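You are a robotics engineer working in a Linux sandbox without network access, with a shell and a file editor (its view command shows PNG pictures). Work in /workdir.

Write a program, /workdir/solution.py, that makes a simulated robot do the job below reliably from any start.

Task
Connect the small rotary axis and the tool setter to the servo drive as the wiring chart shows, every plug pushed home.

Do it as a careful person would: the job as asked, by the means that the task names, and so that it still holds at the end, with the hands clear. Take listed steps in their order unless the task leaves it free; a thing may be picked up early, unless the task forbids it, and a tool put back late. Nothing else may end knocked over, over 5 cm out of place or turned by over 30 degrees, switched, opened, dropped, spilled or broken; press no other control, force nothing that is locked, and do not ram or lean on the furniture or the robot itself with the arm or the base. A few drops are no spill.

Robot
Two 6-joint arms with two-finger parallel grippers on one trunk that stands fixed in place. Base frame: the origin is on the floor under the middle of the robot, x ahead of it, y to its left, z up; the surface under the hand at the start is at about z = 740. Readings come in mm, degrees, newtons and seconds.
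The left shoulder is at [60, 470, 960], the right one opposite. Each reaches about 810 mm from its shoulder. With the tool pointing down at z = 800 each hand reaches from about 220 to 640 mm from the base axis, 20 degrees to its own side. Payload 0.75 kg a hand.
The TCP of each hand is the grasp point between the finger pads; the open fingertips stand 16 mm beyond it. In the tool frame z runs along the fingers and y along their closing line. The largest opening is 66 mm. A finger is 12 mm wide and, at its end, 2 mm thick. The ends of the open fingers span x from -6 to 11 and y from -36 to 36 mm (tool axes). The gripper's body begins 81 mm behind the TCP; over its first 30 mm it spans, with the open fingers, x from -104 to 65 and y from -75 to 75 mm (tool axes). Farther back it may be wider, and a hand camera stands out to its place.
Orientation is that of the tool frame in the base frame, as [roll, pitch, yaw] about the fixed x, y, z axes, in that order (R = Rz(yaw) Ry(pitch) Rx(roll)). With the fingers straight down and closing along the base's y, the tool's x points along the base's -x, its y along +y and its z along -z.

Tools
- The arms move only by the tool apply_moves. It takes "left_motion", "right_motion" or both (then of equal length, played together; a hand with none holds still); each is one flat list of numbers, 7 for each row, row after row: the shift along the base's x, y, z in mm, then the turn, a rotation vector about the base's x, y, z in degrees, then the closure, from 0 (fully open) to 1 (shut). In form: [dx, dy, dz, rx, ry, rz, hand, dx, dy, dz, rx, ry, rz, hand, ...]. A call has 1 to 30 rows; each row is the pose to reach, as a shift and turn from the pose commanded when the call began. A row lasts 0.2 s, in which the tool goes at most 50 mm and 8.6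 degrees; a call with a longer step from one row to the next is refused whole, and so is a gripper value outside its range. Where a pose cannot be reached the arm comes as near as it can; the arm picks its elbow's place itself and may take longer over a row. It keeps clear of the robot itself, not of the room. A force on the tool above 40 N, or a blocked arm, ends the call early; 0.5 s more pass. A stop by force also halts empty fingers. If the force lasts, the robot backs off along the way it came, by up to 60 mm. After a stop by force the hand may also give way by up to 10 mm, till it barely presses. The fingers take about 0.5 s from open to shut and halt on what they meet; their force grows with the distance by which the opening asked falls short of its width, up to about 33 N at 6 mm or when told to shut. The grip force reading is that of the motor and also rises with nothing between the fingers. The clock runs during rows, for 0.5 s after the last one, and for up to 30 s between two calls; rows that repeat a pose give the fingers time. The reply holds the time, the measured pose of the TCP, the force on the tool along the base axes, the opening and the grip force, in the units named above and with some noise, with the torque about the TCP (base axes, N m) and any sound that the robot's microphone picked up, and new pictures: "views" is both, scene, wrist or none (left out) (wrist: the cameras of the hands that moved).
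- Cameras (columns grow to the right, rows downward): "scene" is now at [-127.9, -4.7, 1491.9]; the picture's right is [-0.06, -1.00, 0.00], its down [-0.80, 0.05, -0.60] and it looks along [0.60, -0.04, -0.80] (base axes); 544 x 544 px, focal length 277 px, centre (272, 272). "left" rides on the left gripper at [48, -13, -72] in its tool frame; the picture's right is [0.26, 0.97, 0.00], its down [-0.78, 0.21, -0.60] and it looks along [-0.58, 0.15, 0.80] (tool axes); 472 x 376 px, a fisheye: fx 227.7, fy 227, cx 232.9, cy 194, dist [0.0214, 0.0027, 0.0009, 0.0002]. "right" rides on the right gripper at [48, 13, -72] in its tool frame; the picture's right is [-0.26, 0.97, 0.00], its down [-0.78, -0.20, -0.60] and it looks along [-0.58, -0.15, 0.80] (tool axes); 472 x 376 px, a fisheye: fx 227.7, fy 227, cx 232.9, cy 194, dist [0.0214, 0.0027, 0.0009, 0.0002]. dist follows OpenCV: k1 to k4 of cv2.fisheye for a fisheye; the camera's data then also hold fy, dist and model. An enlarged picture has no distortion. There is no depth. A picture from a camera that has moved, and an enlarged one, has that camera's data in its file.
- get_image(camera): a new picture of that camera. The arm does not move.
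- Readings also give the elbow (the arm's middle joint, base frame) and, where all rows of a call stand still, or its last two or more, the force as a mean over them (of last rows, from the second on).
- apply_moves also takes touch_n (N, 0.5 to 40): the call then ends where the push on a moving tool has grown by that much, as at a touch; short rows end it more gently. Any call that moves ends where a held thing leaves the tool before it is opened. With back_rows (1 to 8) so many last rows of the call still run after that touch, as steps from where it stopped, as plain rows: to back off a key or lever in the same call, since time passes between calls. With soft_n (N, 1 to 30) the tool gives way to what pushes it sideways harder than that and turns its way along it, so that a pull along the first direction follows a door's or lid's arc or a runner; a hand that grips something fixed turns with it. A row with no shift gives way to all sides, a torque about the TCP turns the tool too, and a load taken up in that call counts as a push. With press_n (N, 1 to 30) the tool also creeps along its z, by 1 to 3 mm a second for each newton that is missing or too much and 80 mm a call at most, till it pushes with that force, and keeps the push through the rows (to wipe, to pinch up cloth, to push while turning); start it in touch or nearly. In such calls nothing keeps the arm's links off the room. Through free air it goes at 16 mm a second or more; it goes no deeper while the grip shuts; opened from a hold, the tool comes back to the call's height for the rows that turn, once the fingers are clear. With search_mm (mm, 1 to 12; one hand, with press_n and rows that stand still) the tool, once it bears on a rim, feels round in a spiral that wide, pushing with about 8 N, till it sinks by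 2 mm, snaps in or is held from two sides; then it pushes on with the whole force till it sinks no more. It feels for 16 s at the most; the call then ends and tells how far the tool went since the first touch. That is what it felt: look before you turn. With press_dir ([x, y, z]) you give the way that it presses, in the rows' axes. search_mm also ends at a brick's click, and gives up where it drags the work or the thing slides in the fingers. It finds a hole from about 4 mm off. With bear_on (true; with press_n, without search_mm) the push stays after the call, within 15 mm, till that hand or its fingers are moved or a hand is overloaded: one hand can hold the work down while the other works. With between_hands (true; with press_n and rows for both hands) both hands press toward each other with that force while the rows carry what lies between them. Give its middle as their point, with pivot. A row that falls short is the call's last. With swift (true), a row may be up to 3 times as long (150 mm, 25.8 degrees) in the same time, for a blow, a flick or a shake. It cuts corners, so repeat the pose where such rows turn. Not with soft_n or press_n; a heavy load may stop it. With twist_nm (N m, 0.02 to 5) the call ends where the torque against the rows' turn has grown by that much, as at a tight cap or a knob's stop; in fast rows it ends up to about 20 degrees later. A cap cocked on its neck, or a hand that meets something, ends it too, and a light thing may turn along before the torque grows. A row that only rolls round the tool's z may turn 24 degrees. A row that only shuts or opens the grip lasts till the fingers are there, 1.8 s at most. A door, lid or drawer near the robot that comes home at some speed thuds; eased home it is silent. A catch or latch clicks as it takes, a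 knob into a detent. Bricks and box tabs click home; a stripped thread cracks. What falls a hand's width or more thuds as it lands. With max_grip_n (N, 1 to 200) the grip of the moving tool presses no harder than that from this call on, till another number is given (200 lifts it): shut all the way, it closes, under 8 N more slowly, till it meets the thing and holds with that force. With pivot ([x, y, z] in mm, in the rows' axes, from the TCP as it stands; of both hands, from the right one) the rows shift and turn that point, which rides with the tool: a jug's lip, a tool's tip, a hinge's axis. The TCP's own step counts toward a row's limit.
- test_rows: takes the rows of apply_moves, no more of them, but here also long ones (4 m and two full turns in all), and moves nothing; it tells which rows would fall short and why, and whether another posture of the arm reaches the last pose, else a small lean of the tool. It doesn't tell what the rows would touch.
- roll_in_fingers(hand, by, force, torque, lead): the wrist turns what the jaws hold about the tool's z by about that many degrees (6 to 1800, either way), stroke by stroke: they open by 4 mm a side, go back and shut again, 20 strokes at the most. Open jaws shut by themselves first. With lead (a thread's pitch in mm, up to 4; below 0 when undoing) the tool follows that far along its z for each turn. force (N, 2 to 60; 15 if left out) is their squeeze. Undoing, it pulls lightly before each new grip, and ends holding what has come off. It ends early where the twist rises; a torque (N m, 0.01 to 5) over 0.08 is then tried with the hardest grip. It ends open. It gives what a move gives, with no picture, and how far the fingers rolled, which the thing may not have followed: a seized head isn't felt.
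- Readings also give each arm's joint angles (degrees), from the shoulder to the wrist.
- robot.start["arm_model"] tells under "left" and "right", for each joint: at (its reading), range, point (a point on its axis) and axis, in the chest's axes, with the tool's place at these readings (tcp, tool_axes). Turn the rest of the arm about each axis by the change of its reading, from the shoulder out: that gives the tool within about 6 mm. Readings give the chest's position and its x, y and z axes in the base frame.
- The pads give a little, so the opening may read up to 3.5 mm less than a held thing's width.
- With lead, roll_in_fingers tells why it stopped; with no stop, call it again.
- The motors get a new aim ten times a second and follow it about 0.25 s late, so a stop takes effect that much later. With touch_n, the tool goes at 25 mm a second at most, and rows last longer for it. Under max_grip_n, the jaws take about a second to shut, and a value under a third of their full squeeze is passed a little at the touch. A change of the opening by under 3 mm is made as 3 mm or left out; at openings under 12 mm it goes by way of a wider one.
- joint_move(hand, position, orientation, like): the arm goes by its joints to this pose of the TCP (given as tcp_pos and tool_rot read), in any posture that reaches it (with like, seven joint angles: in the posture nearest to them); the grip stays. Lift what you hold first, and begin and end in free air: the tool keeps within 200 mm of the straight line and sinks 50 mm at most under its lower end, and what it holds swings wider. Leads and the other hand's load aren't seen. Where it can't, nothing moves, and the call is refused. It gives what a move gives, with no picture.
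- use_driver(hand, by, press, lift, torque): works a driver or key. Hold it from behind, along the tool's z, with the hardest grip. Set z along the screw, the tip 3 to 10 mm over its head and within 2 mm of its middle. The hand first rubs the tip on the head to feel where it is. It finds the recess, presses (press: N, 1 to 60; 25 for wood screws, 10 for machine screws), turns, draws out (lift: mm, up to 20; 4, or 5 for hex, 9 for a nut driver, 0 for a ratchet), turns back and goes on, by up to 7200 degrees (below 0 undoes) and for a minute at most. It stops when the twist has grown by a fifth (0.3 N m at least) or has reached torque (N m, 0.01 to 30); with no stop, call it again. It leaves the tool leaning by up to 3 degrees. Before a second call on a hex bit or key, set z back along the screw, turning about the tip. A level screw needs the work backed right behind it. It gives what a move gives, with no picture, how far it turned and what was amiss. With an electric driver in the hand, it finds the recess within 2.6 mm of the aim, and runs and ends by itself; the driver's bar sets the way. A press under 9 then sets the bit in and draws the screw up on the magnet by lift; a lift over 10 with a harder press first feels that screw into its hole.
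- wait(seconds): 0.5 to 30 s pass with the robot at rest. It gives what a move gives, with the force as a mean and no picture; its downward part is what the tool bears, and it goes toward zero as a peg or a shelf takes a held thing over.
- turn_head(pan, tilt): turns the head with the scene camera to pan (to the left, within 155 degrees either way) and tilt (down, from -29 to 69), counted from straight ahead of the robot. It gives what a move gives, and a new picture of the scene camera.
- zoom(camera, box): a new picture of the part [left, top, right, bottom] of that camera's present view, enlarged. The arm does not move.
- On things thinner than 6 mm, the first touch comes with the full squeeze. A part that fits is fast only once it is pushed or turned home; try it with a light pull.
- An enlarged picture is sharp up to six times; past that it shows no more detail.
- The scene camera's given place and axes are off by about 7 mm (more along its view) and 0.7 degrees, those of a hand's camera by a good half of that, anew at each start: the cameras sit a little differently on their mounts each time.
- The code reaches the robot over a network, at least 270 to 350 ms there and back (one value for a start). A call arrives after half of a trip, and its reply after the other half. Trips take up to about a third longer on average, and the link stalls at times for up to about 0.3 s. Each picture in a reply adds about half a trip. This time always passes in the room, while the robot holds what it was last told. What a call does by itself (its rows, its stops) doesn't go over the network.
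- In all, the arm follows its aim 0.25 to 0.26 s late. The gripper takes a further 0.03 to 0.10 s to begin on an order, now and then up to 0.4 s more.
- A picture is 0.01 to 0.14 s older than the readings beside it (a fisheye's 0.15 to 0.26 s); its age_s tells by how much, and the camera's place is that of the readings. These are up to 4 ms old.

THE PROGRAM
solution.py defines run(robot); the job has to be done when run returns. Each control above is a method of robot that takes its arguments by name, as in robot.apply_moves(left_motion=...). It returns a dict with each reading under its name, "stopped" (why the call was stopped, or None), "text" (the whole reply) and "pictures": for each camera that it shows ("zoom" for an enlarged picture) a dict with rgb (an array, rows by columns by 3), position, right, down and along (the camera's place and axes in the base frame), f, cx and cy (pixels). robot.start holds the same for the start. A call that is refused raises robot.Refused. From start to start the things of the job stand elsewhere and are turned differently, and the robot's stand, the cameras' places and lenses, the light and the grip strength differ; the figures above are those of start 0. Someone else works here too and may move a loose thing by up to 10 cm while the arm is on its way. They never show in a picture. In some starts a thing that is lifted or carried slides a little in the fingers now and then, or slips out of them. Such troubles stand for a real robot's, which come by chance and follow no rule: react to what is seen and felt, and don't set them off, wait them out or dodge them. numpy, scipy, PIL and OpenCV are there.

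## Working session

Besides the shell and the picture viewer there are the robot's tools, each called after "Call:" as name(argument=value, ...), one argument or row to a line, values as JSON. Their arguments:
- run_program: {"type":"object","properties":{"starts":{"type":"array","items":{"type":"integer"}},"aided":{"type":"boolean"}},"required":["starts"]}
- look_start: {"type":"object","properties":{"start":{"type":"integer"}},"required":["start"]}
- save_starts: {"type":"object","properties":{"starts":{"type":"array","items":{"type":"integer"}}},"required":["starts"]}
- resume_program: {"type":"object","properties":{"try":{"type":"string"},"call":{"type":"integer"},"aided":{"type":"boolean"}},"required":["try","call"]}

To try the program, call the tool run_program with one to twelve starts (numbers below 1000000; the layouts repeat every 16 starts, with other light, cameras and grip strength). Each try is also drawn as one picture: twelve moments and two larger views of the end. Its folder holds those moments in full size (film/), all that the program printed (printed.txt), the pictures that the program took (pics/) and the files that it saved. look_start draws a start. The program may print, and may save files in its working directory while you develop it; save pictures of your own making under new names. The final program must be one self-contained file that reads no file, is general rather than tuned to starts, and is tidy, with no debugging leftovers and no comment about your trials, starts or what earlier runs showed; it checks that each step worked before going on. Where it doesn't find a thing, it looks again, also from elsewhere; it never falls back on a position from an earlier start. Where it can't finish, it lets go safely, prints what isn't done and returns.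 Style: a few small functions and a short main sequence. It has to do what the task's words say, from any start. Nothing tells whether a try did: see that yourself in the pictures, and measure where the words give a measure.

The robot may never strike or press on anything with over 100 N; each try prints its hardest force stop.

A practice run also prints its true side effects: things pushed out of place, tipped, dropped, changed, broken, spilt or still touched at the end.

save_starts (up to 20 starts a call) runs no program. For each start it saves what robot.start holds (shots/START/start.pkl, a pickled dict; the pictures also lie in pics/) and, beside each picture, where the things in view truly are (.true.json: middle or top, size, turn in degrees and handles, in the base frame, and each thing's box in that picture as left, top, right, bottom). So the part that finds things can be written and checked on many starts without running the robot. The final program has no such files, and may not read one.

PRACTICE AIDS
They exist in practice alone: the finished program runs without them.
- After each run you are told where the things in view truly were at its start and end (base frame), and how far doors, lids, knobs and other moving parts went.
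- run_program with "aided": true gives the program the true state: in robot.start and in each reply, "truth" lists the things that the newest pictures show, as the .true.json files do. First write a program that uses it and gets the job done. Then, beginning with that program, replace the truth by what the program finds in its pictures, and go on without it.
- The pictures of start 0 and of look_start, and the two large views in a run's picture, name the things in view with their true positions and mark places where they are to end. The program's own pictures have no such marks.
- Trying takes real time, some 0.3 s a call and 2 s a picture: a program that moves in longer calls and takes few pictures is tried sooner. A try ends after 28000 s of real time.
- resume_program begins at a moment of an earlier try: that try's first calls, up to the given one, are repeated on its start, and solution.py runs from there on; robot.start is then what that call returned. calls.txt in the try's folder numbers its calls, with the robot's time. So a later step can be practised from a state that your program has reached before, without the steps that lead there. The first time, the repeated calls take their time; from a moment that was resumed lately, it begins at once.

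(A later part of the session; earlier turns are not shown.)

```bash
cd /workdir; cat src/p5_act.py; cat dev/build.sh dev/sum.sh dev/ld.py
```

```text
# ---------------------------------------------------------------- handling one plug

def see_plug(hand, colour, guess, within, box=CLOSE_UP):
    view = hand.look(box)
    plug = fit_plug(view, colour, guess, within)
    if plug is None:
        raise Setback(f'the {colour} plug is not where it was')
    return plug, view


def see_held_plug(hand, colour):
    """Checks that the last move went through, and looks how the plug now sits in the fingers."""
    if hand.gap < 3:
        raise Setback(f'the {colour} plug slipped out of the fingers')
    plug, view = see_plug(hand, colour, hand.absolute(hand.held), 10)
    hand.held = hand.relative(plug)
    return plug, view


def travel(ways):
    """Carries held plugs: each hand goes its way, given as a shift and a turn."""
    link = next(iter(ways)).link
    link.move(ways, step=20)
    if link.reading['stopped']:
        raise Setback('a plug was not carried all the way: ' + link.reading['stopped'])


def descend(hand, position, axes):
    """Comes down between whatever lies beside the fingers, till they bear lightly on the table."""
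    down = unit(across(axes[:, 2], np.cross(UP, axes[:, 1]) / length(axes[:2, 1])))
    for height in (20, 12):
        hand.go(position - height * down, axes)
    hand.go(position - 5 * UP, axes, step=4, touch_n=18)


def pick(grasp, colour, plug):
    """Steers the fingers round the plug by the hand's camera and shuts them."""
    hand = grasp.hand
    hand.opening = grasp.opening
    position, axes = grasp.pose(plug)
    hand.failed.append((position, axes))
    hand.go(position + [-40, 0, 110], axes)
    hand.go(position + [-22, 0, 50], axes)
    plug, _ = see_plug(hand, colour, plug, 35, WIDE)
    for slack in (1, 1, 1.3):
        position, axes = grasp.pose(plug)
        hand.go(position + [-12, 0, 30], axes)
        plug, _ = see_plug(hand, colour, plug, 10, WIDE)
        descend(hand, grasp.pose(plug)[0], axes)
        plug, _ = see_plug(hand, colour, plug, 10)
        miss = (grasp.pose(plug)[0] - hand.position) @ hand.axes
        log('  miss', miss)  #DBG
        if (abs(miss) < np.array([4, 5, 3.5]) * slack).all():
            return grip(hand, colour, plug)
        hand.move([-10, 0, 75])
    raise Setback(f'the fingers did not get round the {colour} plug')


def grip(hand, colour, plug):
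    """Shuts in two stages, which gives a rolled hand the time to sink as its lower finger comes in."""
    for opening in (hand.opening - 9, 0):
        hand.open_to(opening)
    point, axis = hand.relative(plug)
    hand.held = Part(point * [1, 0, 1], axis)
    see_held_plug(hand, colour)
    log('  gripped', hand.held.point + (PAD - hand.held.point) @ hand.held.axis * hand.held.axis, hand.held.axis * 100, hand.gap)  #DBG
    hand.failed.pop()


def let_go(hand, way):
    hand.held = None
    hand.open_to(29)
    hand.move(way)


def lay_down(hand, point, axes):
    """Lowers the held plug onto the table at this point, lets go and rises."""
    position = np.append(point[:2], TABLE_Z + BODY_RADIUS) - axes @ hand.held.point
    hand.go(position + 42 * UP, axes, step=20)
    descend(hand, position, axes)
    let_go(hand, 100 * UP)


def shift_plug(loose, hand, sockets, plugs, hands):
    """Lays a plug where this hand can take it better."""
    place = better_place(loose.plug, hand, sockets, plugs)
    grasp = plan_shift(loose, place, sockets, hands)
    log('SHIFT', loose.colour, loose.plug.point, grasp.hand.name, grasp.along, grasp.tilt, grasp.roll, grasp.facing, 'to', place.point, yaw_of(place.axis))  #DBG
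    pick(grasp, loose.colour, loose.plug)
    travel({grasp.hand: (60 * UP + 0.3 * (place.point - loose.plug.point), np.zeros(3))})
    lay_down(grasp.hand, place.point, grasp.pose(place)[1])


def aim(socket, sockets):
    """Checks how the plug sits in the fingers, and gives the hand's pose for it just before its socket."""
    hand = socket.hand
    see_held_plug(hand, socket.colour)
    tilt, along = np.degrees(np.arcsin(hand.held.axis[2])), (PAD - hand.held.point) @ hand.held.axis
    if not (0 < tilt < 42 and -20 < along < 1):
        raise Setback(f'the {socket.colour} plug has moved too far in the fingers')
    axes = attitude(socket.axis, tilt, plan_insertion(socket, sockets, tilt)[1])
    log('  held', along, tilt, 'depth', (hand.held.point + along * hand.held.axis)[2], 'roll', plan_insertion(socket, sockets, tilt)[1], 'gap', hand.gap, hand.read('gripper_force'))  #DBG
    return socket.point - PIN_END * socket.axis - axes @ hand.held.point, axes


def lift_lead(lead, sockets):
    """Brings the ends of a lead before their sockets together, so that none swings free; the second one waits aside."""
    rises = {socket.hand: np.interp(socket.point[0] - socket.hand.position[0], (60, 160), (-35, 10)) * AHEAD + 95 * UP for socket in lead}
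    travel({hand: (rise, np.zeros(3)) for hand, rise in rises.items()})
    ways = {}
    for socket, aside in zip(lead, (0, 290)):
        position, axes = aim(socket, sockets)
        position += (lead[0].point - socket.point) * LEFT + [-95, aside, 40]
        ways[socket.hand] = socket.hand.way_to(position, axes)
    travel(ways)


def approach(socket, sockets):
    """Brings the held plug before its socket from above and behind, over the plugs that are in already."""
    position, axes = aim(socket, sockets)
    for distance, height in ((80, 40), (62, 14), (48, 3)):
        travel({socket.hand: socket.hand.way_to(position - distance * socket.axis + height * UP, axes)})


def line_up(socket):
    """Steers the pin to just before the hole, always moving forward so that the joints' play stays taken up. Gives the ring."""
    hand, ring, known = socket.hand, Part(socket.point, socket.axis), False
    for distance in (37, 28, 20, 12, 5):
        plug, view = see_held_plug(hand, socket.colour)
        seen = fit_ring(view, ring, plug_cover(view, plug), known and distance < 20)
        ring, known = seen or ring, known or seen is not None
        if not known and distance < 28:
            raise Setback(f'the socket for the {socket.colour} plug was not seen')
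        upright = turn_between(ring.axis, socket.axis)   # the wrist is not quite turned as it reads
        turn = turn_between(plug.axis, ring.axis) if distance > 10 else np.eye(3)
        tip = hand.position + turn @ (plug.point + PIN_END * plug.axis - hand.position)
        log('  tip-ring', upright @ (plug.point + PIN_END * plug.axis - ring.point), 'angle', np.degrees(upright @ plug.axis - socket.axis)[1:])  #DBG
        goal = hand.position + upright @ (ring.point - tip) - distance * socket.axis
        hand.move(goal - hand.position, turn_vector(turn), step=5)
    log('  final miss', goal - hand.position)  #DBG
    return ring if length(across(goal - hand.position, socket.axis)) < 3 else None


def push_home(socket, ring):
    """Feels the pin into the hole, then pushes harder step by step and keeps the plug straight by the camera till it clicks."""
    hand = socket.hand
    hand.link.clicked = False
    first, most = hand.position, 0  #DBG
    hand.move((0, 0, 0), press_n=10, press_dir=socket.axis.tolist(), search_mm=4)
    for step in range(32):
        plug, _ = see_held_plug(hand, socket.colour)
        pin, lever = plug.point + PIN_END * plug.axis - ring.point, PIN_END - (PAD - hand.held.point) @ hand.held.axis
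        log('  push', step, 'pin', pin, 'e', across(lever * plug.axis, ring.axis)[1:], 'lever', lever); most = max(most, -hand.force[0])  #DBG
        if hand.link.clicked or length(across(pin, ring.axis)) > 6 or lever < PIN_END - 1:
            break
        more = np.clip(27 + hand.force @ socket.axis, -2, 2.5)
        hand.move(hand.lead_for(more * socket.axis) + 0.8 * across(lever * plug.axis, ring.axis))
    log('PUSH', socket.colour, hand.name, 'clicked', hand.link.clicked, 'steps', step, 'travel', (hand.position - first) @ socket.axis, 'most', most, 'pin', pin, 'lever', lever)  #DBG
    hand.move(hand.lead_for(hand.force @ socket.axis * socket.axis))
    return hand.link.clicked


def back_off(socket):
    hand = socket.hand
    for way in (-25 * socket.axis, -50 * socket.axis + 50 * UP):
        hand.move(way, step=10)


def plug_in(socket, sockets):
    """Puts the held plug home and lets go of it."""
    hand = socket.hand
    for _ in range(3):
        approach(socket, sockets)
        ring = line_up(socket)
        if ring and push_home(socket, ring):
            socket.filled = True
            let_go(hand, -55 * hand.axes[:, 2] + 10 * UP)
            return inspect(socket)
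        back_off(socket)
    raise Setback(f'the {socket.colour} plug did not go home')


def inspect(socket):
    """Looks from where the hand is whether the socket holds its plug, and whether that is home. Gives the plug."""
    view = socket.hand.look(WIDE)
    plug = fit_plug(view, socket.colour, socket.seat, 20)
    socket.filled = plug is not None
    socket.home = socket.filled and distance_to_ring(view, plug) < SEATED + 2.5
    log('INSPECT', socket.colour, socket.hand.name, socket.home, plug and distance_to_ring(view, plug))  #DBG
    return plug


def check_socket(socket, sockets):
    """Has a close look at a socket in doubt; a plug that stands in it but is not home is drawn out and put in anew."""
    hand, grasp = socket.hand, Grasp(socket.hand, -9, 20, plan_insertion(socket, sockets, 20)[1])
    log('CHECK', socket.colour, hand.name)  #DBG
    position, axes = grasp.pose(socket.seat)
    hand.opening = 40
    for height in (45, 10):
        hand.go(position - 50 * axes[:, 2] + height * UP, axes)
    plug = inspect(socket)
    if socket.filled and not socket.home:
        pick(grasp, socket.colour, plug)
        socket.filled = False
        back_off(socket)
        plug_in(socket, sockets)


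# ---------------------------------------------------------------- the job

def look_round(head, hands, sockets):
    """With the hands out of the way, notes which sockets are filled and gives pictures of the table."""
    for hand in hands:
        hand.park()
    middle = np.mean([socket.point for socket in sockets], axis=0)
    views = [head.look(np.array([middle[0] - 140, middle[1] + y, TABLE_Z]), 220) for y in (-240, 30, 300)]
    for view in views: keep('table', view)  #DBG
    look_over_sockets(views, sockets)
    return views


def look_with_hands(hands):
    """Pictures of the table from above, for a plug that the scene camera does not show well."""
    views = []
    for hand in hands:
        for y in (400, 230, 60):
            hand.go(np.array([330, hand.side * y, TABLE_Z + 190]), attitude(AHEAD, -10))
            views.append(hand.look(WIDE))
            keep('table', views[-1])  #DBG
        hand.park()
    return views


def ends_of(lead, plugs):
    """The loose plugs of a lead, from right to left like its sockets."""
    return sorted((loose for loose in plugs if loose.colour == lead[0].colour), key=lambda loose: loose.plug.point[1])


def well_seen(lead, plugs):
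    return sum(loose.score > 0.7 for loose in ends_of(lead, plugs)) == len(lead)


def hindrance(lead, sockets, plugs):
    """How much the lead, once it is in, would lie over the other loose plugs and narrow the room at the other sockets."""
    right, left = lead[0].point, lead[-1].point
    points = [loose.plug.point for loose in plugs if loose.colour != lead[0].colour]
    covering = sum(max(1 - (right[0] - x) / 250, 0) * max(1 - max(right[1] - y, y - left[1], 0) / 80, 0) for x, y, _ in points)
    after = [replace(socket, filled=True) if socket in lead else socket for socket in sockets]
    return covering + sum(plan_insertion(socket, after, 20)[0] - plan_insertion(socket, sockets, 20)[0] for socket in after if not socket.filled)


def work_on(lead, sockets, plugs, hands):
    """One step: lays a plug that is in the way or awkward to take somewhere better, or else plugs the lead in."""
    ends, tries = ends_of(lead, plugs), lead[0].tries
    if len(ends) != len(lead):
        raise Setback(f'an end of the {lead[0].colour} lead was not found')
    for socket, loose in product(lead, plugs):
        if tries < 4 and loose.colour != socket.colour and (abs(loose.plug.point - socket.point)[:2] < [85, 45]).all():
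            waiting = min((other for other in sockets if other.colour == loose.colour and not other.filled), key=lambda other: length(other.point - socket.point))
            return shift_plug(loose, waiting.hand, sockets, plugs, hands)
    plans = [plan_grasp(loose, socket, sockets) for socket, loose in zip(lead, ends)]
    log('  cost', [round(float(cost), 1) for cost, _ in plans])  #DBG
    for socket, loose, (cost, _) in zip(lead, ends, plans):
        if cost > 3.5 + 1.5 * tries:
            return shift_plug(loose, socket.hand, sockets, plugs, hands)
    for loose, (_, grasp) in zip(ends, plans):
        log('PLUG', loose.colour, loose.plug.point, grasp.hand.name, 'along', grasp.along, 'tilt', grasp.tilt, 'roll', grasp.roll)  #DBG
        pick(grasp, loose.colour, loose.plug)
    lift_lead(lead, sockets)
    for socket in lead:
        plug_in(socket, sockets)
        socket.hand.park()


def take_step(leads, sockets, views, hands):
    """Settles a socket that is in doubt, or else works on the lead that will be least in the way of the others."""
    for socket in sum(leads, []):
        if socket.filled:
            socket.tries += 1
            return check_socket(socket, sockets)
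    plugs = loose_plugs(views, sockets)
    log('  hindrance', *[f'{lead[0].colour} {hindrance(lead, sockets, plugs):.2f}' for lead in leads])  #DBG
    lead = min(leads, key=lambda lead: (not well_seen(lead, plugs), hindrance(lead, sockets, plugs)))
    for socket in lead:
        socket.tries += 1
    if not well_seen(lead, plugs):
        plugs = loose_plugs(views + look_with_hands(hands), sockets)
    work_on(lead, sockets, plugs, hands)


def free_hand(hand, sockets):
    """After a setback: lays down what the hand still holds, well before the sockets, and lifts it clear."""
    ahead = sockets[0].axis
    if hand.held and hand.gap > 3 and hand.position[2] > TABLE_Z + 32:
        hand.move(-max(130 - (sockets[0].point - hand.position) @ ahead, 0) * ahead, step=10)
        plug = hand.absolute(hand.held)
        lay_down(hand, plug.point, turn_between(plug.axis, unit(across(plug.axis, UP))) @ hand.axes)
    elif hand.held or hand.position[2] < BOX_TOP + 30:
        let_go(hand, 100 * UP - 20 * ahead)


def open_leads(sockets):
    """The sockets that are still worth a try, lead by lead, each from right to left."""
    leads = [[socket for socket in sockets[::-1] if socket.colour == colour and not socket.home] for colour in HUES]
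    return [lead for lead in leads if lead and max(socket.tries for socket in lead) < MOST_TRIES]


def find_sockets(head, hands):
    for aside in (0, 25, -25):
        try:
            return survey(head, hands, aside)
        except Setback as setback:
            print(setback)
            log('SETBACK', setback)  #DBG
    return []


def run(robot):
    link = Link(robot)
    head, hands = Head(link), [Hand(link, 'left'), Hand(link, 'right')]
    sockets = find_sockets(head, hands)
    while sockets:
        views = look_round(head, hands, sockets)
        leads = open_leads(sockets)
        if not leads:
            break
        try:
            take_step(leads, sockets, views, hands)
        except (Setback, robot.Refused) as setback:
            print(setback)
            log('SETBACK', setback)  #DBG
            for hand in hands:
                free_hand(hand, sockets)
    for hand in hands:
        hand.park()
    left_over = [f'socket {k} from the left ({socket.colour})' for k, socket in enumerate(sockets, 1) if not socket.home]
    print('Not done: ' + (', '.join(left_over) or 'nothing is plugged in') if left_over or not sockets else 'All seven plugs are home.')
_run = run  #DBG
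def run(robot):  #DBG
    try: _run(robot)  #DBG
    except Exception: log('CRASH', traceback.format_exc()); print(traceback.format_exc())  #DBG
    finally: open('log.txt', 'w').write('\n'.join(LOG) + '\n'); pickle.dump(KEPT, open('out.pkl', 'wb'))  #DBG
#!/bin/bash
cd /workdir
if [ "$1" = final ]; then cat src/p*.py | grep -v '#DBG' > solution.py; else cat src/p*.py > solution.py; fi
python3 -c "import ast;ast.parse(open('solution.py').read())" && wc -l solution.py
#!/bin/bash
# summary of a run's log
for d in "$@"; do echo "== $d"; grep 'PLUG\|SHIFT\|SETBACK\|CHECK\|CRASH\|PUSH\|INSPECT\|  miss \[\|gripped\|  held' /workdir/runs/$d/log.txt | awk '/^  miss/{printf " m%s", substr($0,8); next} /gripped/{printf " G%s", substr($0,11,16); next} /^  held/{printf " h(%d,%d,%.0f r%d)", $2,$3,$5,$7; next} /^PUSH/{printf "\n   PUSH %s %s %s st%s", $2,$3,$5,$7; next} /^INSPECT/{printf " home=%s %s", $4,$5; next} {printf "\n%s", $0}' | tr -s ' ' | cut -c1-230; echo; done
import sys,glob,json,pickle,cv2,numpy as np,os
sys.path.insert(0,'/workdir')
NS={}
def src(*parts):
    for f in sorted(glob.glob('/workdir/src/p*.py')):
        exec(compile(open(f).read(),f,'exec'),NS)
    return NS
def runs(pat): return sorted(glob.glob('/workdir/runs/'+pat),key=lambda d:(d.split('_start')[0],int(d.split('_start')[1])))
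def view(d,k,pos=None):
    f=sorted(glob.glob(d+'/pics/*_zoom.json'),key=lambda f:int(os.path.basename(f).split('_')[0]))[k-1]; p=json.load(open(f)); p['rgb']=cv2.imread(f[:-4]+'png')[:,:,::-1].copy()
    v=NS['View'](p,0)
    if pos is not None: v.position=np.array(pos)
    v.number=k
    return v
def kept(d,*names):
    for name,k,pos,*a in pickle.load(open(d+'/out.pkl','rb')):
        if not names or name in names: yield (name,view(d,k,pos),*a)
def draw(v,cs=(),size=400,text=''):
    k=size/len(v.rgb); im=cv2.resize((255*(v.rgb[:,:,::-1]/255)**0.8).astype('u1'),None,fx=k,fy=k,interpolation=cv2.INTER_AREA if k<1 else cv2.INTER_CUBIC)
    for c in cs:
        for q in (v.project(c) if np.shape(c)[-1]==3 else c): cv2.circle(im,tuple(((np.array(q)+.5)*k-.5).round().astype(int)),1,(0,0,255),-1)
    cv2.putText(im,text,(4,16),0,0.55,(0,0,255),2); return im
def sheet(ims,cols,name='a'):
    ims=list(ims)
    while len(ims)%cols: ims.append(np.zeros_like(ims[0]))
    cv2.imwrite(f'/workdir/dev/{name}.png',np.vstack([np.hstack(ims[i:i+cols]) for i in range(0,len(ims),cols)]))
```

```bash
cd /workdir; ls runs | tr '\n' ' '; echo; ls dev; cat dev/ends.py dev/multi.py; ls runs/026_start32 runs/026_start32/film | head -50
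```

```text
002_start0 003_start0 003_start1 003_start10 003_start11 003_start2 003_start3 003_start4 003_start5 003_start6 003_start7 003_start8 003_start9 004_start12 004_start13 004_start14 004_start15 005_start0 006_start0 007_start0 008_start0 008_start3 009_start0 010_start0 011_start16 011_start17 011_start18 011_start19 011_start20 011_start21 011_start22 011_start23 012_start19 013_start19 014_start19 015_start19 016_start19 017_start19 018_start19 019_start19 020_start19 021_start19 022_start17 022_start19 022_start24 022_start26 022_start28 022_start29 023_start17 024_start17 025_start17 025_start19 025_start24 025_start26 026_start32 026_start34 026_start36 026_start37 026_start38 026_start39 026_start41 026_start43 026_start44 026_start45 026_start46 026_start47 
a.png
b.png
build.sh
c.png
ends.py
exp1.py
exp2.py
exp3.py
fits.py
geo.py
hx.py
ik.py
kid.py
ld.py
lib0.py
m0.png
m1.png
mont.py
multi.py
pushx.py
px.sh
seg.py
show.py
src_022
states.pkl
sum.sh
survey_exp.py
t1.py
t10.py
t11.py
t12.py
t13.py
t14.py
t15.py
t16.py
t17.py
t18.py
t19.py
t2.py
t20.py
t21.py
t3.py
t4.py
t5.py
t6.py
t7.py
t8.py
t9.py
tables.py
vis0.py
vis1.py
import sys; sys.path.insert(0,'/workdir/dev')
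from ld import *; globals().update(src())
# top-down mosaics of the table from the three scene views; args: size, run:round ...
def mosaic(V,S0,w):
    xs=np.linspace(S0[0]+40,S0[0]-290,int(w*330/800)); ys=np.linspace(S0[1]+260,S0[1]-540,w)
    G=np.stack([*np.meshgrid(xs,ys,indexing='ij'),np.full((len(xs),w),748.)],-1)
    ims=[sample(v.rgb,v.project(G)) for v in V]; d=[abs(v.project(G)[...,0]-len(v.rgb)/2) for v in V]
    return np.ascontiguousarray(np.take_along_axis(np.array(ims),np.argmin(d,0)[None,...,None],0)[0][...,::-1])
w=int(sys.argv[1]); out=[]
for spec in sys.argv[2:]:
    r,ns=spec.split(':'); d=runs(r.replace('_','_start'))[0]
    V=[k[1] for k in kept(d,'table') if k[1].position[2]>1300]; S0=[k[-1] for k in kept(d,'panel')][0][0]
    R=[V[i:i+3] for i in range(0,len(V),3)]
    for n in (range(len(R)) if ns=='all' else map(int,ns.split(','))):
        im=mosaic(R[n],S0,w); cv2.putText(im,f'{r} {n}',(4,im.shape[0]-6),0,0.6,(0,0,255),2); out.append(im)
sheet(out,min(len(out),1900//w))
import sys; sys.path.insert(0,'/workdir/dev')
from ld import *; globals().update(src())
size=int(sys.argv[1]); ims=[]
for spec in sys.argv[2:]:
    r,ns=spec.split(':'); d=runs(r.replace('_','_start'))[0]; K=pickle.load(open(d+'/out.pkl','rb'))
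    for n in map(int,ns.split(',')):
        cs=[]; txt=f'{r} #{n}'; v=None
        for name,k,pos,*a in K:
            if k!=n: continue
            v=view(d,k,pos)
            if name=='plug': cs+=plug_outline(v,Part(*a[3])); txt+=f' p{a[4]:.2f}'
            if name=='ring': cs+=ring_outline(v,Part(*a[2])); txt+=f' r{a[3]:.2f}'
        ims.append(draw(v or view(d,n),cs,size,txt))
sheet(ims,min(len(ims),1900//size))
runs/026_start32:
calls.txt
film
film.png
log.txt
out.pkl
pics
printed.txt
solution.py

runs/026_start32/film:
00_0s.png
01_35s.png
02_62s.png
03_97s.png
04_136s.png
05_179s.png
06_248s.png
07_323s.png
08_449s.png
09_621s.png
10_692s.png
11_791s.png
```

```bash
cd /workdir; python3 dev/ends.py 630 026_32:0 025_17:0 026_34:0 025_19:0 026_36:0 026_37:0 026_38:0 026_39:0 025_24:0 026_41:0 025_26:0 026_43:0 026_44:0 026_45:0 026_46:0 026_47:0
```

```text
(no output)
```

View /workdir/dev/a.png

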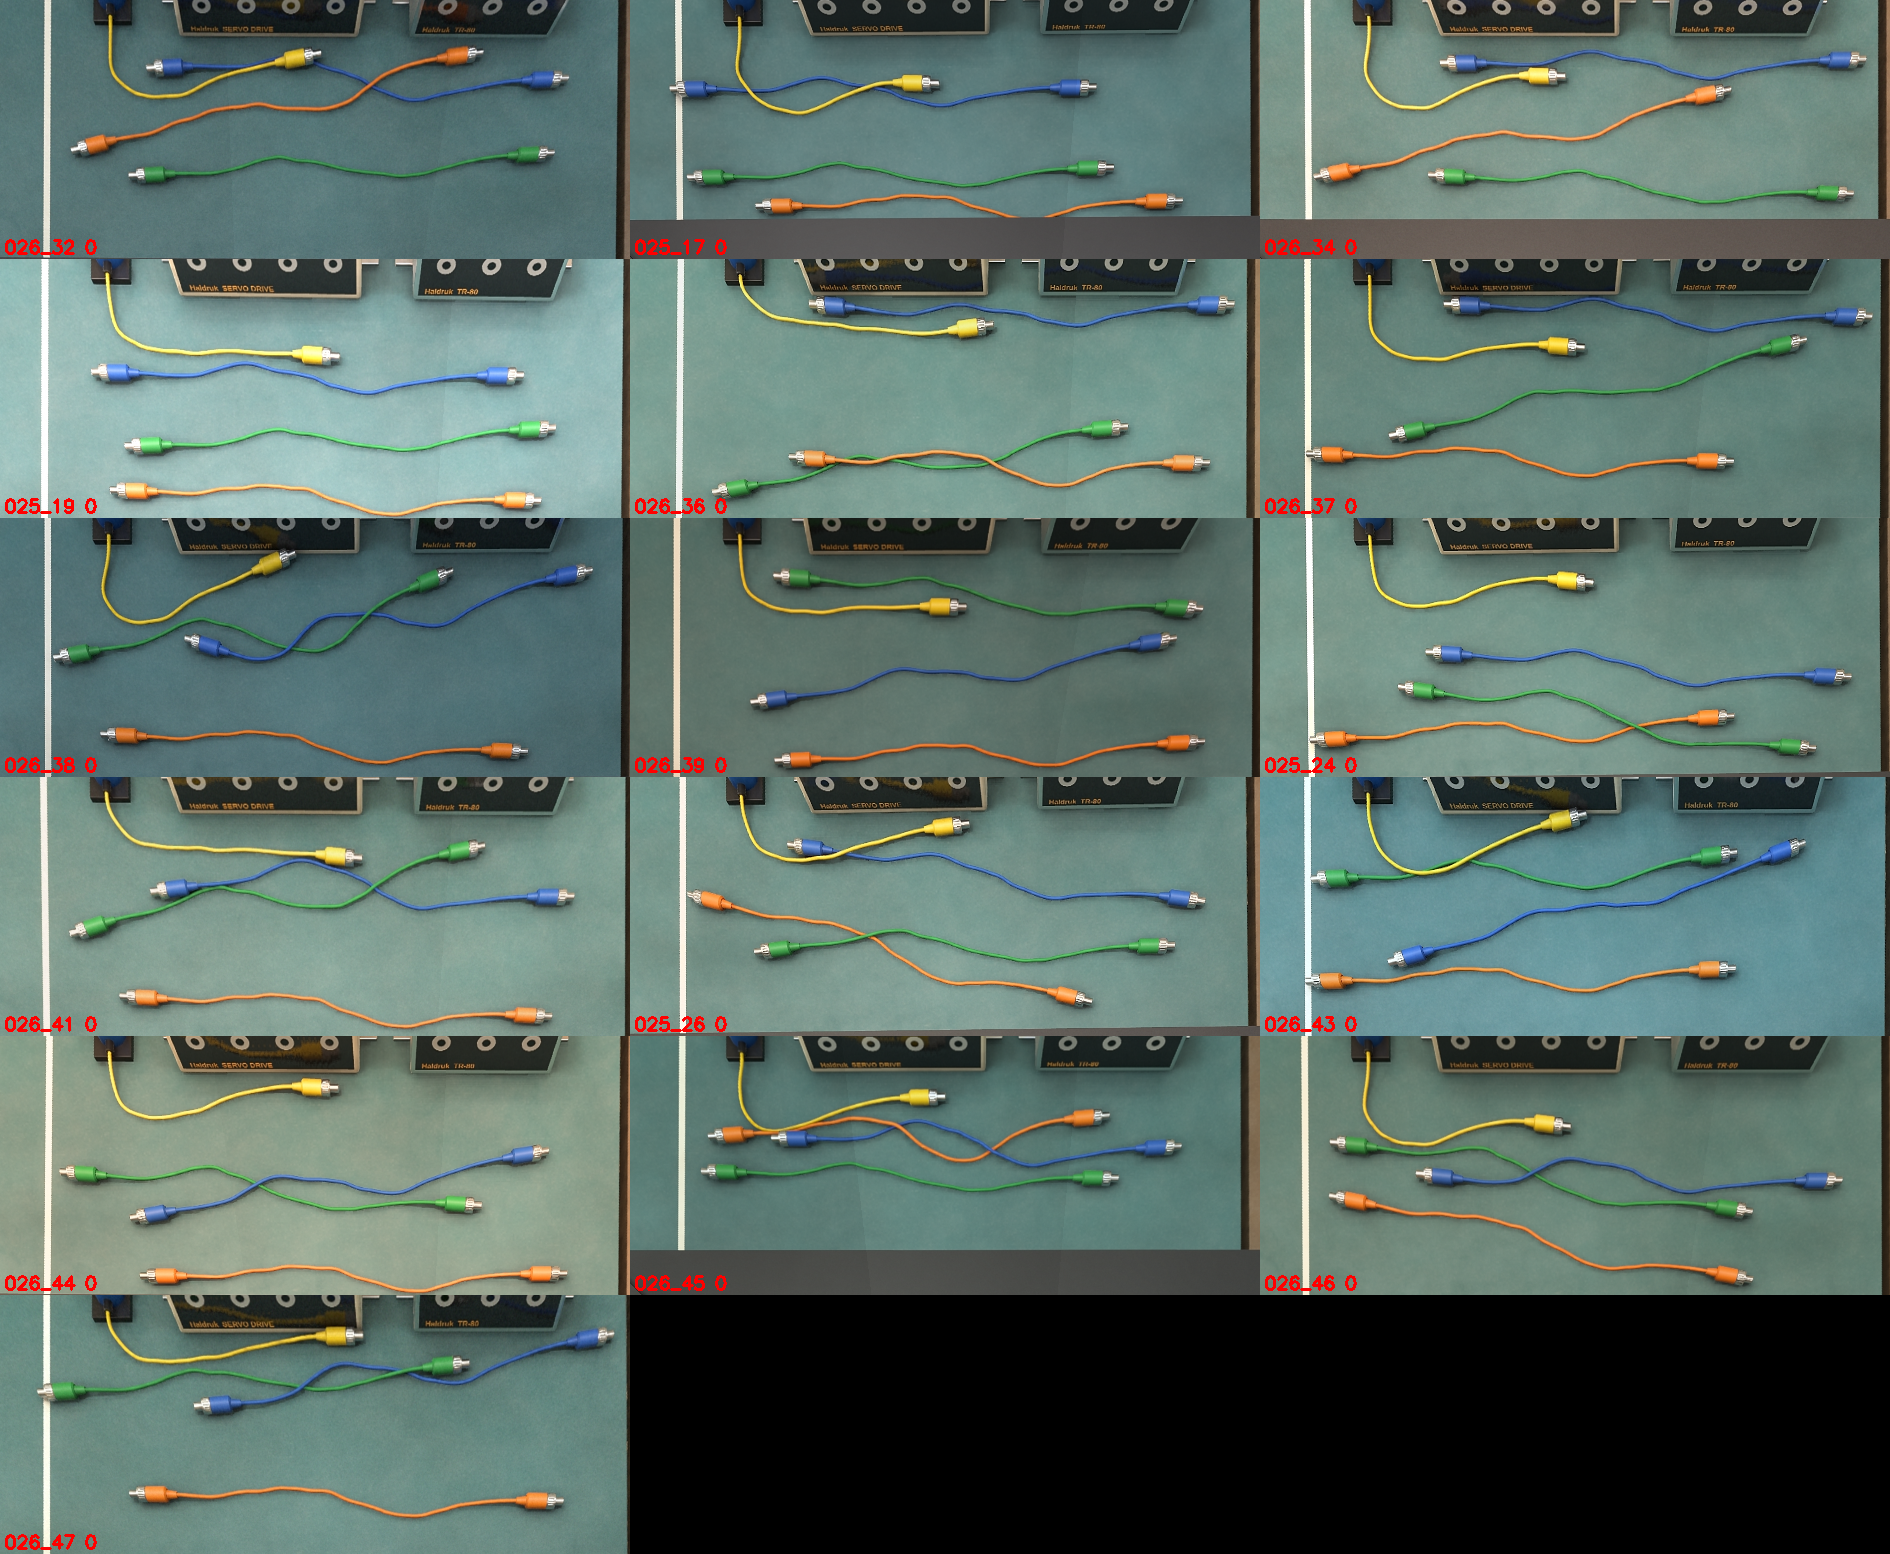

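```bash
cd /workdir; for d in 026_start37 026_start43 026_start47; do echo == $d; grep -n -B6 -A1 -i 'force.*40\|above 40\|stopped' runs/$d/log.txt | grep -v 'touch\|sank\|search' | grep -B6 -A1 '4[0-9] N\|40' | cut -c1-220 | head -34; done
```

```text
== 026_start37
46-  fit_plug #17 yellow [443.5  -4.5 752.2] -96.43 -1.19 score 0.85 share 0.76
47-  gripped [ 3.9  2.2 10.4] [-96.    1.3  28. ] 15.60
48-    l t: 57.3 by [-15.  12.  60.] [0. 0. 0.] p [426.1  18.7 800.4] F [ 3.3 -3.6 -1.5] gap 15.40 25.50
49-    l t: 58.8 by [-45.7  33.3   0.4] [-1.3 -0.7  1.2] p [380.5  52.6 806.8] F [ 2.3 -2.3 -1.4] gap 15.40 25.00
50-    l t: 59.8 by [ -4.2  -0.1 -28.5] [-0.4  0.   0.1] p [378.3  46.6 800.3] F [ 1.1 -0.8  0.8] gap 15.40 25.40
51-    l t: 61.0 by [ -0.3   5.7 -29.8] [ 1.5  1.5 -0.2] p [376.1  52.8 770.1] F [ 0.5 -0.4  1.2] gap 15.40 25.50
52:    l t: 63.0 by [  4.3  -0.8 -16.3] [0.2 0.  0.5] p [381.4  51.8 764.6] F [-1.2  1.   7.6] gap 15.40 24.90 stopped in row 5 (left hand): the force on the tool changed by as much as was asked; the c
53-    l t: 64.2 by [0. 0. 0.] [0. 0. 0.] p [383.8  51.7 766.9] F [ 3.9 -2.1  2.4] gap 29.00 0.10
--
83-    l t: 94.5 by [ 24.   -9.8 -65.5] [-1.7 -0.7 -0. ] p [271.8 299.5 805.8] F [-1.7  0.5  1.1] gap 29.40 0.10
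84-  fit_plug #25 orange [293.9 301.8 749.7] 86.39 -1.66 score 0.87 share 0.92
85-    l t: 96.2 by [  9.6  -6.3 -16.7] [-1.9 -0.  -3.3] p [280.6 294.2 788.7] F [-0.7  2.6  1.4] gap 29.40 0.10
86-  fit_plug #26 orange [295.  302.8 750.2] 86.41 -1.58 score 0.92 share 0.86
87-    l t: 98.0 by [14.   0.  -9.2] [ 0.1 -0.1 -0.6] p [296.1 293.7 778.8] F [-1.5  1.7  1.9] gap 29.40 0.20
88-    l t: 99.0 by [-1.5  0.5 -7.3] [0.1 0.1 0.1] p [297.4 293.3 772.5] F [-0.4  0.7  1.6] gap 29.40 0.00
89:    l t: 101.3 by [ -2.8   0.9 -18. ] [0.4 0.4 0.1] p [294.9 294.5 759.9] F [-1.8 -0.9  6.1] gap 29.60 0.10 stopped in row 5 (left hand): the force on the tool changed by as much as was asked; the c
90-  fit_plug #27 orange [296.2 303.6 751.1] 86.63 -1.45 score 0.91 share 0.91
--
124-    r t: 125.1 by [ 6.8 -0.2  0.8] [ 0.   0.  -0.2] p [ 462.8 -217.2  795.5] F [-3.3 -2.3  0.9] gap 15.40 24.80
125-  fit_plug #36 orange [ 470.3 -218.5  784.6] -1.43 -0.09 score 0.83 share 0.72
126-  fit_ring #36 [ 505.2 -220.2  784.1] [-1.3  0. ] score 0.66 share 0.72
127-  tip-ring [-12.9   0.8   0.4] angle [-0.1 -0.1]
128-    r t: 127.1 by [ 7.9 -0.8 -0.4] [0. 0. 0.] p [ 469.6 -217.8  794.4] F [-3.7 -3.4  0.3] gap 15.40 25.30
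129-  final miss [ 1.1 -0.2  0.7]
131-  fit_plug #37 orange [ 493.4 -219.9  785. ] -0.48 -1.93 score 0.84 share 0.72
--
160-    l t: 160.8 by [ 6.3  0.2 -0.5] [ 0.   0.2 -0. ] p [466.8 -29.1 798.1] F [-2.8  3.3  1.5] gap 15.40 24.50
161-  fit_plug #44 orange [476.7 -34.9 790.3] -2.12 0.24 score 0.85 share 0.74
162-  fit_ring #44 [511.4 -35.8 790.8] [-2.1  0.2] score 0.71 share 0.65
163-  tip-ring [-12.7  -0.5  -0.5] angle [-0.1  0.1]
164-    l t: 162.8 by [7.7 0.4 0.5] [0. 0. 0.] p [474.6 -28.  797.4] F [-4.8  2.5  1.7] gap 15.40 25.30
165-  final miss [-0.1 -0.7  1.2]
167-  fit_plug #45 orange [492.5 -35.3 790.5] 0.77 4.32 score 0.85 share 0.69
--
== 026_start43
36-    l t: 46.6 by [ 24.   -5.8 -59.5] [ 0.2 -1.2  0.1] p [512.3 126.1 813.2] F [-1.1  2.   1.2] gap 29.10 0.10
37-  fit_plug #14 yellow [551.  112.3 745.4] -74.61 -0.55 score 0.89 share 0.81
38-    l t: 48.3 by [ 13.8   0.4 -22.7] [ 0.4  0.3 -2.1] p [525.7 126.3 791.3] F [-2.   0.9  0.8] gap 29.10 0.00
39-  fit_plug #15 yellow [550.3 112.  745.3] -74.70 -0.93 score 0.90 share 0.76
40-    l t: 50.0 by [  2.2  -2.8 -13.5] [-0.   0.4 -0.1] p [528.4 123.9 777.6] F [-2.5  1.8  3. ] gap 29.10 0.20
41-    l t: 51.1 by [ 3.3  0.7 -6.7] [ 0.3 -0.   0.3] p [531.6 123.6 771.3] F [-1.   2.2  3.2] gap 29.10 0.10
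--
108-  fit_ring #31 [558.6 244.8 785.1] [ 0.1 -1.4] score 0.61 share 0.61
109-  tip-ring [-12.3  -0.4  -0.6] angle [-0.2 -0.3]
110-    l t: 113.3 by [7.3 0.3 0.6] [0. 0. 0.] p [524.8 244.5 796.8] F [-3.5  0.7  1.3] gap 15.20 32.80
111-  final miss [-0.7 -0.5  0.3]
113-  fit_plug #32 yellow [546.2 243.8 786.1] 0.68 0.05 score 0.88 share 0.67
--
269-    l t: 274.5 by [ 8.8  0.4 -0.8] [-0.  -0.3 -0.3] p [517.7 138.3 795.3] F [-2.9  2.   0.8] gap 15.20 33.40
270-  fit_plug #71 blue [525.9 136.7 784.9] 0.04 -1.38 score 0.89 share 0.75
--
313-    l t: 328.7 by [10.4 -0.4 -9.4] [-0.3  0.4 -0. ] p [475.7 377.8 777. ] F [-3.4  1.4  0.6] gap 29.10 0.10
314-    l t: 329.8 by [ 0.8  1.7 -8. ] [ 0.1 -0.  -0.1] p [475.6 379.8 768.7] F [-3.3  1.   0.5] gap 29.10 0.10
315-    l t: 331.6 by [  0.9  -0.3 -16.7] [-0.  -0.6 -0.1] p [479.  379.2 758.9] F [-8.3  0.3 15.8] gap 30.10 2.70
316-  fit_plug #83 green [479.9 386.5 748.4] 69.36 -0.62 score 0.71 share 0.73
317-  miss [1.8 1.8 0.7]
318-    l t: 333.5 by [0. 0. 0.] [0. 0. 0.] p [477.  380.3 758.3] F [-16.9   2.5  22.3] gap 22.90 8.10
319:    l t: 334.6 by [0. 0. 0.] [0. 0. 0.] p [476.6 380.2 758.7] F [ 1.2 -2.   1.6] gap 18.30 0.00 stopped in row 1 (left hand): the force on the tool passed its limit at 40 N (the readings
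320-  fit_plug #84 green [478.  386.4 748.1] 68.61 -0.65 score 0.77 share 0.68
--
352-  fit_ring #92 [ 561.7 -161.6  789.5] [0.3 1.4] score 0.56 share 0.56
353-  tip-ring [-12.5  -0.3   0.1] angle [-0.  -0.1]
354-    r t: 356.8 by [ 7.5  0.3 -0.1] [0. 0. 0.] p [ 524.  -160.7  797.6] F [-3.3 -4.   1.2] gap 15.20 32.90
355-  final miss [-0.5 -0.8 -0.5]
357-  fit_plug #93 green [ 549.5 -161.6  789.2] 0.46 0.58 score 0.86 share 0.74
--
407-    l t: 401.1 by [ 9.6 -0.1  1. ] [-0.  -0.2 -0.2] p [520.5 190.2 796.4] F [-3.8  1.9  0.3] gap 15.50 33.10
408-  fit_plug #107 green [526.4 190.7 786.2] 0.17 -1.29 score 0.89 share 0.68
409-  fit_ring #107 [559.1 190.6 785.3] [ 0.4 -1.2] score 0.59 share 0.55
== 026_start47
126-  tip-ring [-11.2  -0.3   1.2] angle [-0.2 -0. ]
127-    r t: 131.7 by [ 6.2  0.3 -1.2] [0. 0. 0.] p [ 519.6 -155.7  798. ] F [-3.5 -2.  -0.9] gap 15.20 33.00
128-  final miss [-0.2  0.5 -0.1]
130-  fit_plug #37 green [ 543.5 -155.8  789.9] -2.30 -3.62 score 0.84 share 0.72
--
159-    l t: 167.6 by [ 8.  -0.5  0.4] [-0.  -0.2 -0.1] p [513.4 198.3 800.2] F [-2.5  2.1  0.5] gap 15.20 32.80
160-  fit_plug #44 green [524.5 196.8 788.4] -2.40 1.05 score 0.89 share 0.65
161-  fit_ring #44 [559.1 195.9 790.1] [-2.3  1.1] score 0.70 share 0.64
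162-  tip-ring [-12.6  -0.5  -1.1] angle [-0.1 -0.1]
163-    l t: 169.6 by [7.6 0.5 1.1] [0. 0. 0.] p [520.2 197.7 802.1] F [-3.2  1.8 -0.8] gap 15.20 33.40
164-  final miss [ 0.8  1.1 -0.8]
166-  fit_plug #45 green [547.2 196.6 790.3] -1.89 -1.43 score 0.88 share 0.65
--
188-  fit_plug #51 blue [ 539.4 -235.6  754. ] -87.49 -2.13 score 0.69 share 0.66
189-    r t: 204.5 by [11.7  1.  -9.6] [0.2 0.3 0.1] p [ 538.6 -223.4  784.1] F [-3.6 -1.6  0.5] gap 29.20 0.10
190-    r t: 205.7 by [ 0.4 -3.  -8.7] [-0.1  0.3  0.3] p [ 538.9 -226.5  775.5] F [-3.5 -0.4  0.5] gap 29.20 0.00
191-    r t: 207.5 by [  0.1   0.1 -17.1] [-0.1 -0.2  0.1] p [ 538.6 -226.6  764.7] F [-10.4  -5.8  12.6] gap 30.40 4.30
192-  fit_plug #52 blue [ 540.5 -236.8  754.8] -87.56 -1.79 score 0.38 share 0.56
193-  miss [ 1.1 -1.5  0. ]
194:    r t: 209.3 by [0. 0. 0.] [0. 0. 0.] p [ 537.4 -226.4  764.6] F [-5.4 -4.   7.3] gap 20.70 4.00 stopped in row 1 (right hand): the force on the tool passed its limit at 40 N (the reading
195-    r t: 210.6 by [0. 0. 0.] [0. 0. 0.] p [ 538.  -226.7  764.8] F [-0.2 -0.2 -0.1] gap 15.60 33.30
--
211-    r t: 229.7 by [ 29.5   4.  -64.1] [ 1.7 -1.2  1.1] p [ 511.5 -240.   812.3] F [-3.3 -1.6  0.5] gap 28.50 0.10
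212-  fit_plug #57 blue [ 538.5 -241.7  748.1] -83.13 -0.98 score 0.86 share 0.83
213-    r t: 231.6 by [  9.9   5.2 -20.9] [ 1.2  0.3 -4.9] p [ 522.4 -235.3  791.6] F [-3.7 -1.2  0.4] gap 28.50 0.10
214-  fit_plug #58 blue [ 538.9 -241.5  748.8] -83.15 -0.87 score 0.96 share 0.86
215-    r t: 233.4 by [  5.3   0.  -10.5] [ 0.1 -0.1 -0.3] p [ 527.7 -235.7  780.5] F [-3.1 -1.   0.8] gap 28.50 0.10
216-    r t: 234.4 by [ 2.4  0.7 -7. ] [-0.  -0.1 -0.2] p [ 530.2 -236.1  773.1] F [-2.8 -1.5  1.5] gap 28.50 0.10
217:    r t: 236.8 by [  3.6   1.6 -16. ] [0.1 0.2 0.2] p [ 535.7 -234.   761.8] F [-3.4 -0.6  5.8] gap 28.90 2.10 stopped in row 5 (right hand): the force on the tool changed by as much as was asked; the 
218-  fit_plug #59 blue [ 540.2 -241.4  749.4] -83.07 -1.59 score 0.95 share 0.91
--
297-    r t: 309.6 by [ 7.4 -1.   0.3] [ 0.  -0.   0.4] p [513.5 -50.4 797.2] F [-3.  -2.9  0.1] gap 15.20 32.90
298-  fit_plug #79 blue [523.9 -46.7 788. ] -1.85 -2.57 score 0.83 share 0.69
299-  fit_ring #79 [558.3 -48.6 787.1] [-2.  -2.5] score 0.71 share 0.72
```

```bash
cd /workdir; grep -n 'SETBACK\|SHIFT\|PLUG\|CHECK' runs/026_start39/log.txt | cut -c1-150 | head -50; grep -n ' -10[0-9]\.[0-9]\] p' runs/026_start39/log.txt | head -3 | cut -c1-260
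```

```text
33:PLUG yellow [438.5 -68.9 748.3] left along -9 tilt 28 roll 12
97:PLUG orange [ 265.6 -369.6  748.3] right along -9 tilt 20 roll -6
120:PLUG orange [243.1 131.6 748.3] left along -9 tilt 20 roll 18
306:SETBACK the orange plug slipped out of the fingers
311:CHECK orange left
324:PLUG blue [ 395.2 -333.4  748.3] right along -9 tilt 20 roll 0
339:PLUG blue [319.9 161.5 748.3] left along -9 tilt 20 roll 0
472:PLUG green [ 435.5 -367.3  748.3] right along -9 tilt 13 roll 12
487:PLUG green [475.8 132.  748.3] left along -9 tilt 13 roll -18
547:SETBACK the green plug is not where it was
570:SHIFT green [380.5 -35.2 748.3] right -33 30 0 -1 to [380.5  44.8 748.3] -120.00
580:SETBACK the green plug is not where it was
589:SHIFT green [378.2 -36.  748.3] left -33 -15 12 1 to [378.2  44.  748.3] -120.00
603:SETBACK the green plug is not where it was
608:CHECK yellow left
615:CHECK yellow left
622:CHECK yellow left
629:CHECK yellow left
636:CHECK yellow left
647:SHIFT green [374.7 -36.6 748.3] right -33 30 12 -1 to [374.7   3.4 748.3] -120.00
660:SETBACK the green plug slipped out of the fingers
670:SHIFT green [371.7 -19.6 748.3] left -11 30 0 -1 to [371.7  20.4 748.3] -138.00
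680:SETBACK the green plug is not where it was
687:SHIFT green [371.3 -19.5 748.3] left -11 15 0 -1 to [371.3  20.5 748.3] -138.00
697:SETBACK the green plug is not where it was
704:SHIFT green [371.7 -19.6 748.3] right -11 30 0 -1 to [371.7  20.4 748.3] -138.00
722:SETBACK the green plug is not where it was
730:SHIFT green [371.7 -19.6 748.3] left -11 15 -12 -1 to [371.7  20.4 748.3] -138.00
740:SETBACK the green plug is not where it was
743:CHECK yellow left
754:SHIFT green [371.7 -19.6 748.3] right -11 15 0 -1 to [371.7  20.4 748.3] -138.00
782:SETBACK the fingers did not get round the green plug
748:    l t: 751.6 by [-43.4 396.5 176.1] [  26.5    7.4 -104.4] p [322.4  76.5 880.8] F [ 1.4 -2.2  0.5] gap 39.70 0.00
783:    l t: 785.9 by [-41.1 394.9 173.5] [  27.4    7.6 -103.5] p [319.6  78.3 883.1] F [ 0.7 -2.2  1.3] gap 39.70 0.10
786:    l t: 791.9 by [-39.8 390.5 177.8] [  26.8    8.2 -102.9] p [318.9  83.  879.3] F [ 1.3 -2.8 -1.2] gap 39.70 0.10
```

```bash
cd /workdir; sed -n '589,612p;730,750p' runs/026_start39/log.txt | cut -c1-250; sed -n '255,323p' runs/026_start39/log.txt | grep 'push\|PUSH\|INSPECT' | cut -c1-120 | awk 'NR%3==1'; sed -n '296,306p' runs/026_start39/log.txt | cut -c1-200
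```

```text
SHIFT green [378.2 -36.  748.3] left -33 -15 12 1 to [378.2  44.  748.3] -120.00
    l t: 602.5 by [  85.1 -498.1 -194.3] [  22.6  -19.7 -176. ] p [366.3 -28.3 863.8] F [-2.7  3.7 -0.1] gap 21.20 0.00
    l t: 603.8 by [ 16.8  -5.7 -55.8] [-0.7 -1.1 -0. ] p [378.6 -34.8 808.2] F [-2.4  3.7  1.4] gap 21.20 0.10
  fit_plug #165 green [374.6 -33.6 745. ] 178.08 -1.56 score 0.84 share 0.72
    l t: 605.6 by [ 10.7   2.3 -22.8] [-0.8 -2.3 -1.3] p [390.5 -37.7 790.3] F [ 0.3 -1.4  1.4] gap 21.20 0.00
  fit_plug #166 green [373.8 -34.5 740.6] -178.25 -13.19 score 0.42 share 0.53
    l t: 607.4 by [  7.4  10.2 -14.6] [ 0.8  0.5 -0.1] p [398.4 -27.9 775.2] F [ 0.2 -0.4  1.3] gap 21.20 0.00
    l t: 608.4 by [-0.6 -1.3 -7.3] [0.2 0.3 0.1] p [397.1 -25.8 764.9] F [-2.   3.7  1. ] gap 21.20 0.00
    l t: 610.1 by [  0.6  -5.9 -13.8] [-0.6 -0.2 -0.1] p [398.8 -29.7 756. ] F [-4.2  6.4  9.2] gap 21.80 1.90
  fit_plug #167 green [373.7 -28.3 744.8] 171.87 -1.89 score 0.80 share 0.66
  miss [1.3 0.2 1.1]
    l t: 612.0 by [0. 0. 0.] [0. 0. 0.] p [399.3 -31.3 755.6] F [-2.9  3.5  5.6] gap 13.90 12.00
    l t: 613.5 by [0. 0. 0.] [0. 0. 0.] p [400.  -32.9 755.7] F [-3.   4.8  5.8] gap 12.20 33.00
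  fit_plug #168 green [358.2 -45.6 721.6] 177.93 -3.40 score 0.63 share 0.38
SETBACK the green plug is not where it was
    l t: 616.4 by [0. 0. 0.] [0. 0. 0.] p [399.9 -34.6 757.1] F [ 0.2 -1.8  1.3] gap 28.70 0.00
    l t: 618.1 by [-20.   -0.1 100. ] [0. 0. 0.] p [377.7 -27.3 827.4] F [ 0.9 -2.2 -1.5] gap 28.70 0.00
    l t: 620.3 by [-97.7 497.4 232.5] [  24.   -17.  -177.2] p [354.2  84.  893.1] F [ 1.3 -3.  -0.8] gap 28.70 0.10
  sockets [ -6.5 -16.   86.8  82.8  89.3  85.6  89.7]
CHECK yellow left
    l t: 623.1 by [119.9   2.4  -6.9] [  35.4  -34.7 -127.6] p [354.6  86.1 892.6] F [ 1.1 -1.1 -1. ] gap 39.70 0.00
    l t: 624.1 by [119.5   0.3 -41.4] [  35.2  -34.2 -127.1] p [353.7  86.2 892.8] F [ 0.4 -0.2 -1.4] gap 39.70 0.10
  fit_plug #172 yellow [499.4  78.4 786.8] 3.36 1.12 score 0.92 share 0.88
INSPECT yellow left True 13.00
SHIFT green [371.7 -19.6 748.3] left -11 15 -12 -1 to [371.7  20.4 748.3] -138.00
    l t: 736.7 by [  14.2 -101.4  -18.4] [  27.7  -22.5 -124.2] p [328.2  77.8 889.9] F [ 0.5 -0.6  0.1] gap 28.70 0.00
    l t: 737.8 by [ 32.8 -98.4 -79.5] [  28.4  -22.5 -123.2] p [327.9  76.8 890.2] F [ 0.4 -2.2  0.5] gap 28.70 0.10
  fit_plug #218 green [368.4 -14.2 743.5] 157.51 -1.57 score 0.85 share 0.76
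    l t: 739.7 by [  39.4  -92.7 -104.2] [  29.6  -24.7 -126. ] p [327.4  75.  890. ] F [ 0.3 -0.7  0.6] gap 28.70 0.00
  fit_plug #219 green [368.2 -14.6 743. ] 157.48 -1.98 score 0.91 share 0.78
    l t: 741.5 by [  53.3  -87.4 -114.9] [  30.1  -24.6 -124.8] p [326.6  74.5 889.9] F [-0.7  1.   0.1] gap 28.70 0.00
    l t: 742.5 by [  53.4  -88.5 -122.6] [  30.2  -24.2 -124.2] p [326.5  72.5 890. ] F [ 1.3 -0.1  2.1] gap 28.70 0.00
    l t: 743.6 by [  52.6  -88.8 -139.5] [  30.8  -23.7 -122.6] p [325.7  70.4 889.3] F [-0.2 -0.2  1.4] gap 28.70 0.10
  fit_plug #220 green [373.4 -21.3 707.5] 155.47 10.44 score 0.40 share 0.18
SETBACK the green plug is not where it was
    l t: 745.4 by [-45.7 399.7 170.6] [  26.7    6.3 -106. ] p [323.2  73.8 883.5] F [ 0.7 -1.8  0. ] gap 28.70 0.00
  sockets [ 57.  -16.   87.1  82.9  89.3  85.8  89.4]
CHECK yellow left
    l t: 748.6 by [150.9  12.6   2.7] [ 36.7 -15.3 -97. ] p [323.3  73.9 883.5] F [-0.1  0.   0.3] gap 39.70 0.10
    l t: 749.7 by [150.8  12.5 -32.3] [ 36.8 -15.  -96.5] p [323.4  73.6 883.8] F [ 1.1 -0.8  0.9] gap 39.70 0.00
  fit_plug #224 yellow [496.4  75.4 789.4] 3.08 0.61 score 0.86 share 0.85
INSPECT yellow left True 12.25
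    l t: 751.6 by [-43.4 396.5 176.1] [  26.5    7.4 -104.4] p [322.4  76.5 880.8] F [ 1.4 -2.2  0.5] gap 39.70 0.00
  sockets [ 71.5 -16.   87.1  82.8  89.4  85.8  89.3]
  loose green [371.7 -19.6 748.3] 162 0.77
  push 16 pin [ 9.1  0.8 -0.1] e [0.3 0.6] lever 32.77
  push 19 pin [ 8.9  1.  -0. ] e [0.2 0.6] lever 32.40
  push 22 pin [ 9.   0.9 -0.1] e [0.1 0.5] lever 32.46
  push 25 pin [ 9.   0.9 -0.3] e [0.2 0.6] lever 32.38
  push 28 pin [ 9.1  0.9 -0.4] e [0.3 0.6] lever 32.45
  push 31 pin [ 9.2  1.  -0.2] e [0.3 0.5] lever 32.51
  fit_plug #86 orange [500.1 -81.1 783.9] -0.40 0.44 score 0.88 share 0.70
  push 30 pin [ 9.1  1.  -0.3] e [0.4 0.6] lever 32.43
    l t: 266.5 by [-1.3 -0.5  0.3] [0. 0. 0.] p [491.5 -72.8 795.4] F [-24.1   3.8   0. ] gap 15.40 33.20
  fit_plug #87 orange [500.2 -81.1 784.1] -0.46 0.41 score 0.88 share 0.71
  push 31 pin [ 9.2  1.  -0.2] e [0.3 0.5] lever 32.51
    l t: 268.4 by [3.9 2.6 0.9] [0. 0. 0.] p [491.5 -72.8 795.5] F [-27.1   6.   -1. ] gap 15.40 32.90
PUSH orange left clicked False steps 31 travel 19.00 most 30.00 pin [ 9.2  1.  -0.2] lever 32.51
    l t: 269.7 by [-42.1 -24.9  -5. ] [0. 0. 0.] p [490.1 -71.2 796.3] F [  3.6 -15.7  -4.1] gap 15.40 33.60
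    l t: 271.2 by [-25.   -0.1   0. ] [0. 0. 0.] p [484.3 -63.  803.3] F [ 14.4 -20.1  -4.8] gap 15.40 32.70
    l t: 273.1 by [-50.   -0.2  50. ] [0. 0. 0.] p [467.5 -56.7 810.5] F [-1.   0.7  0.2] gap 0.00 26.20 stopped in row 3 (left hand): the held thing left the tool; the commanded pose is now the 
SETBACK the orange plug slipped out of the fingers
```

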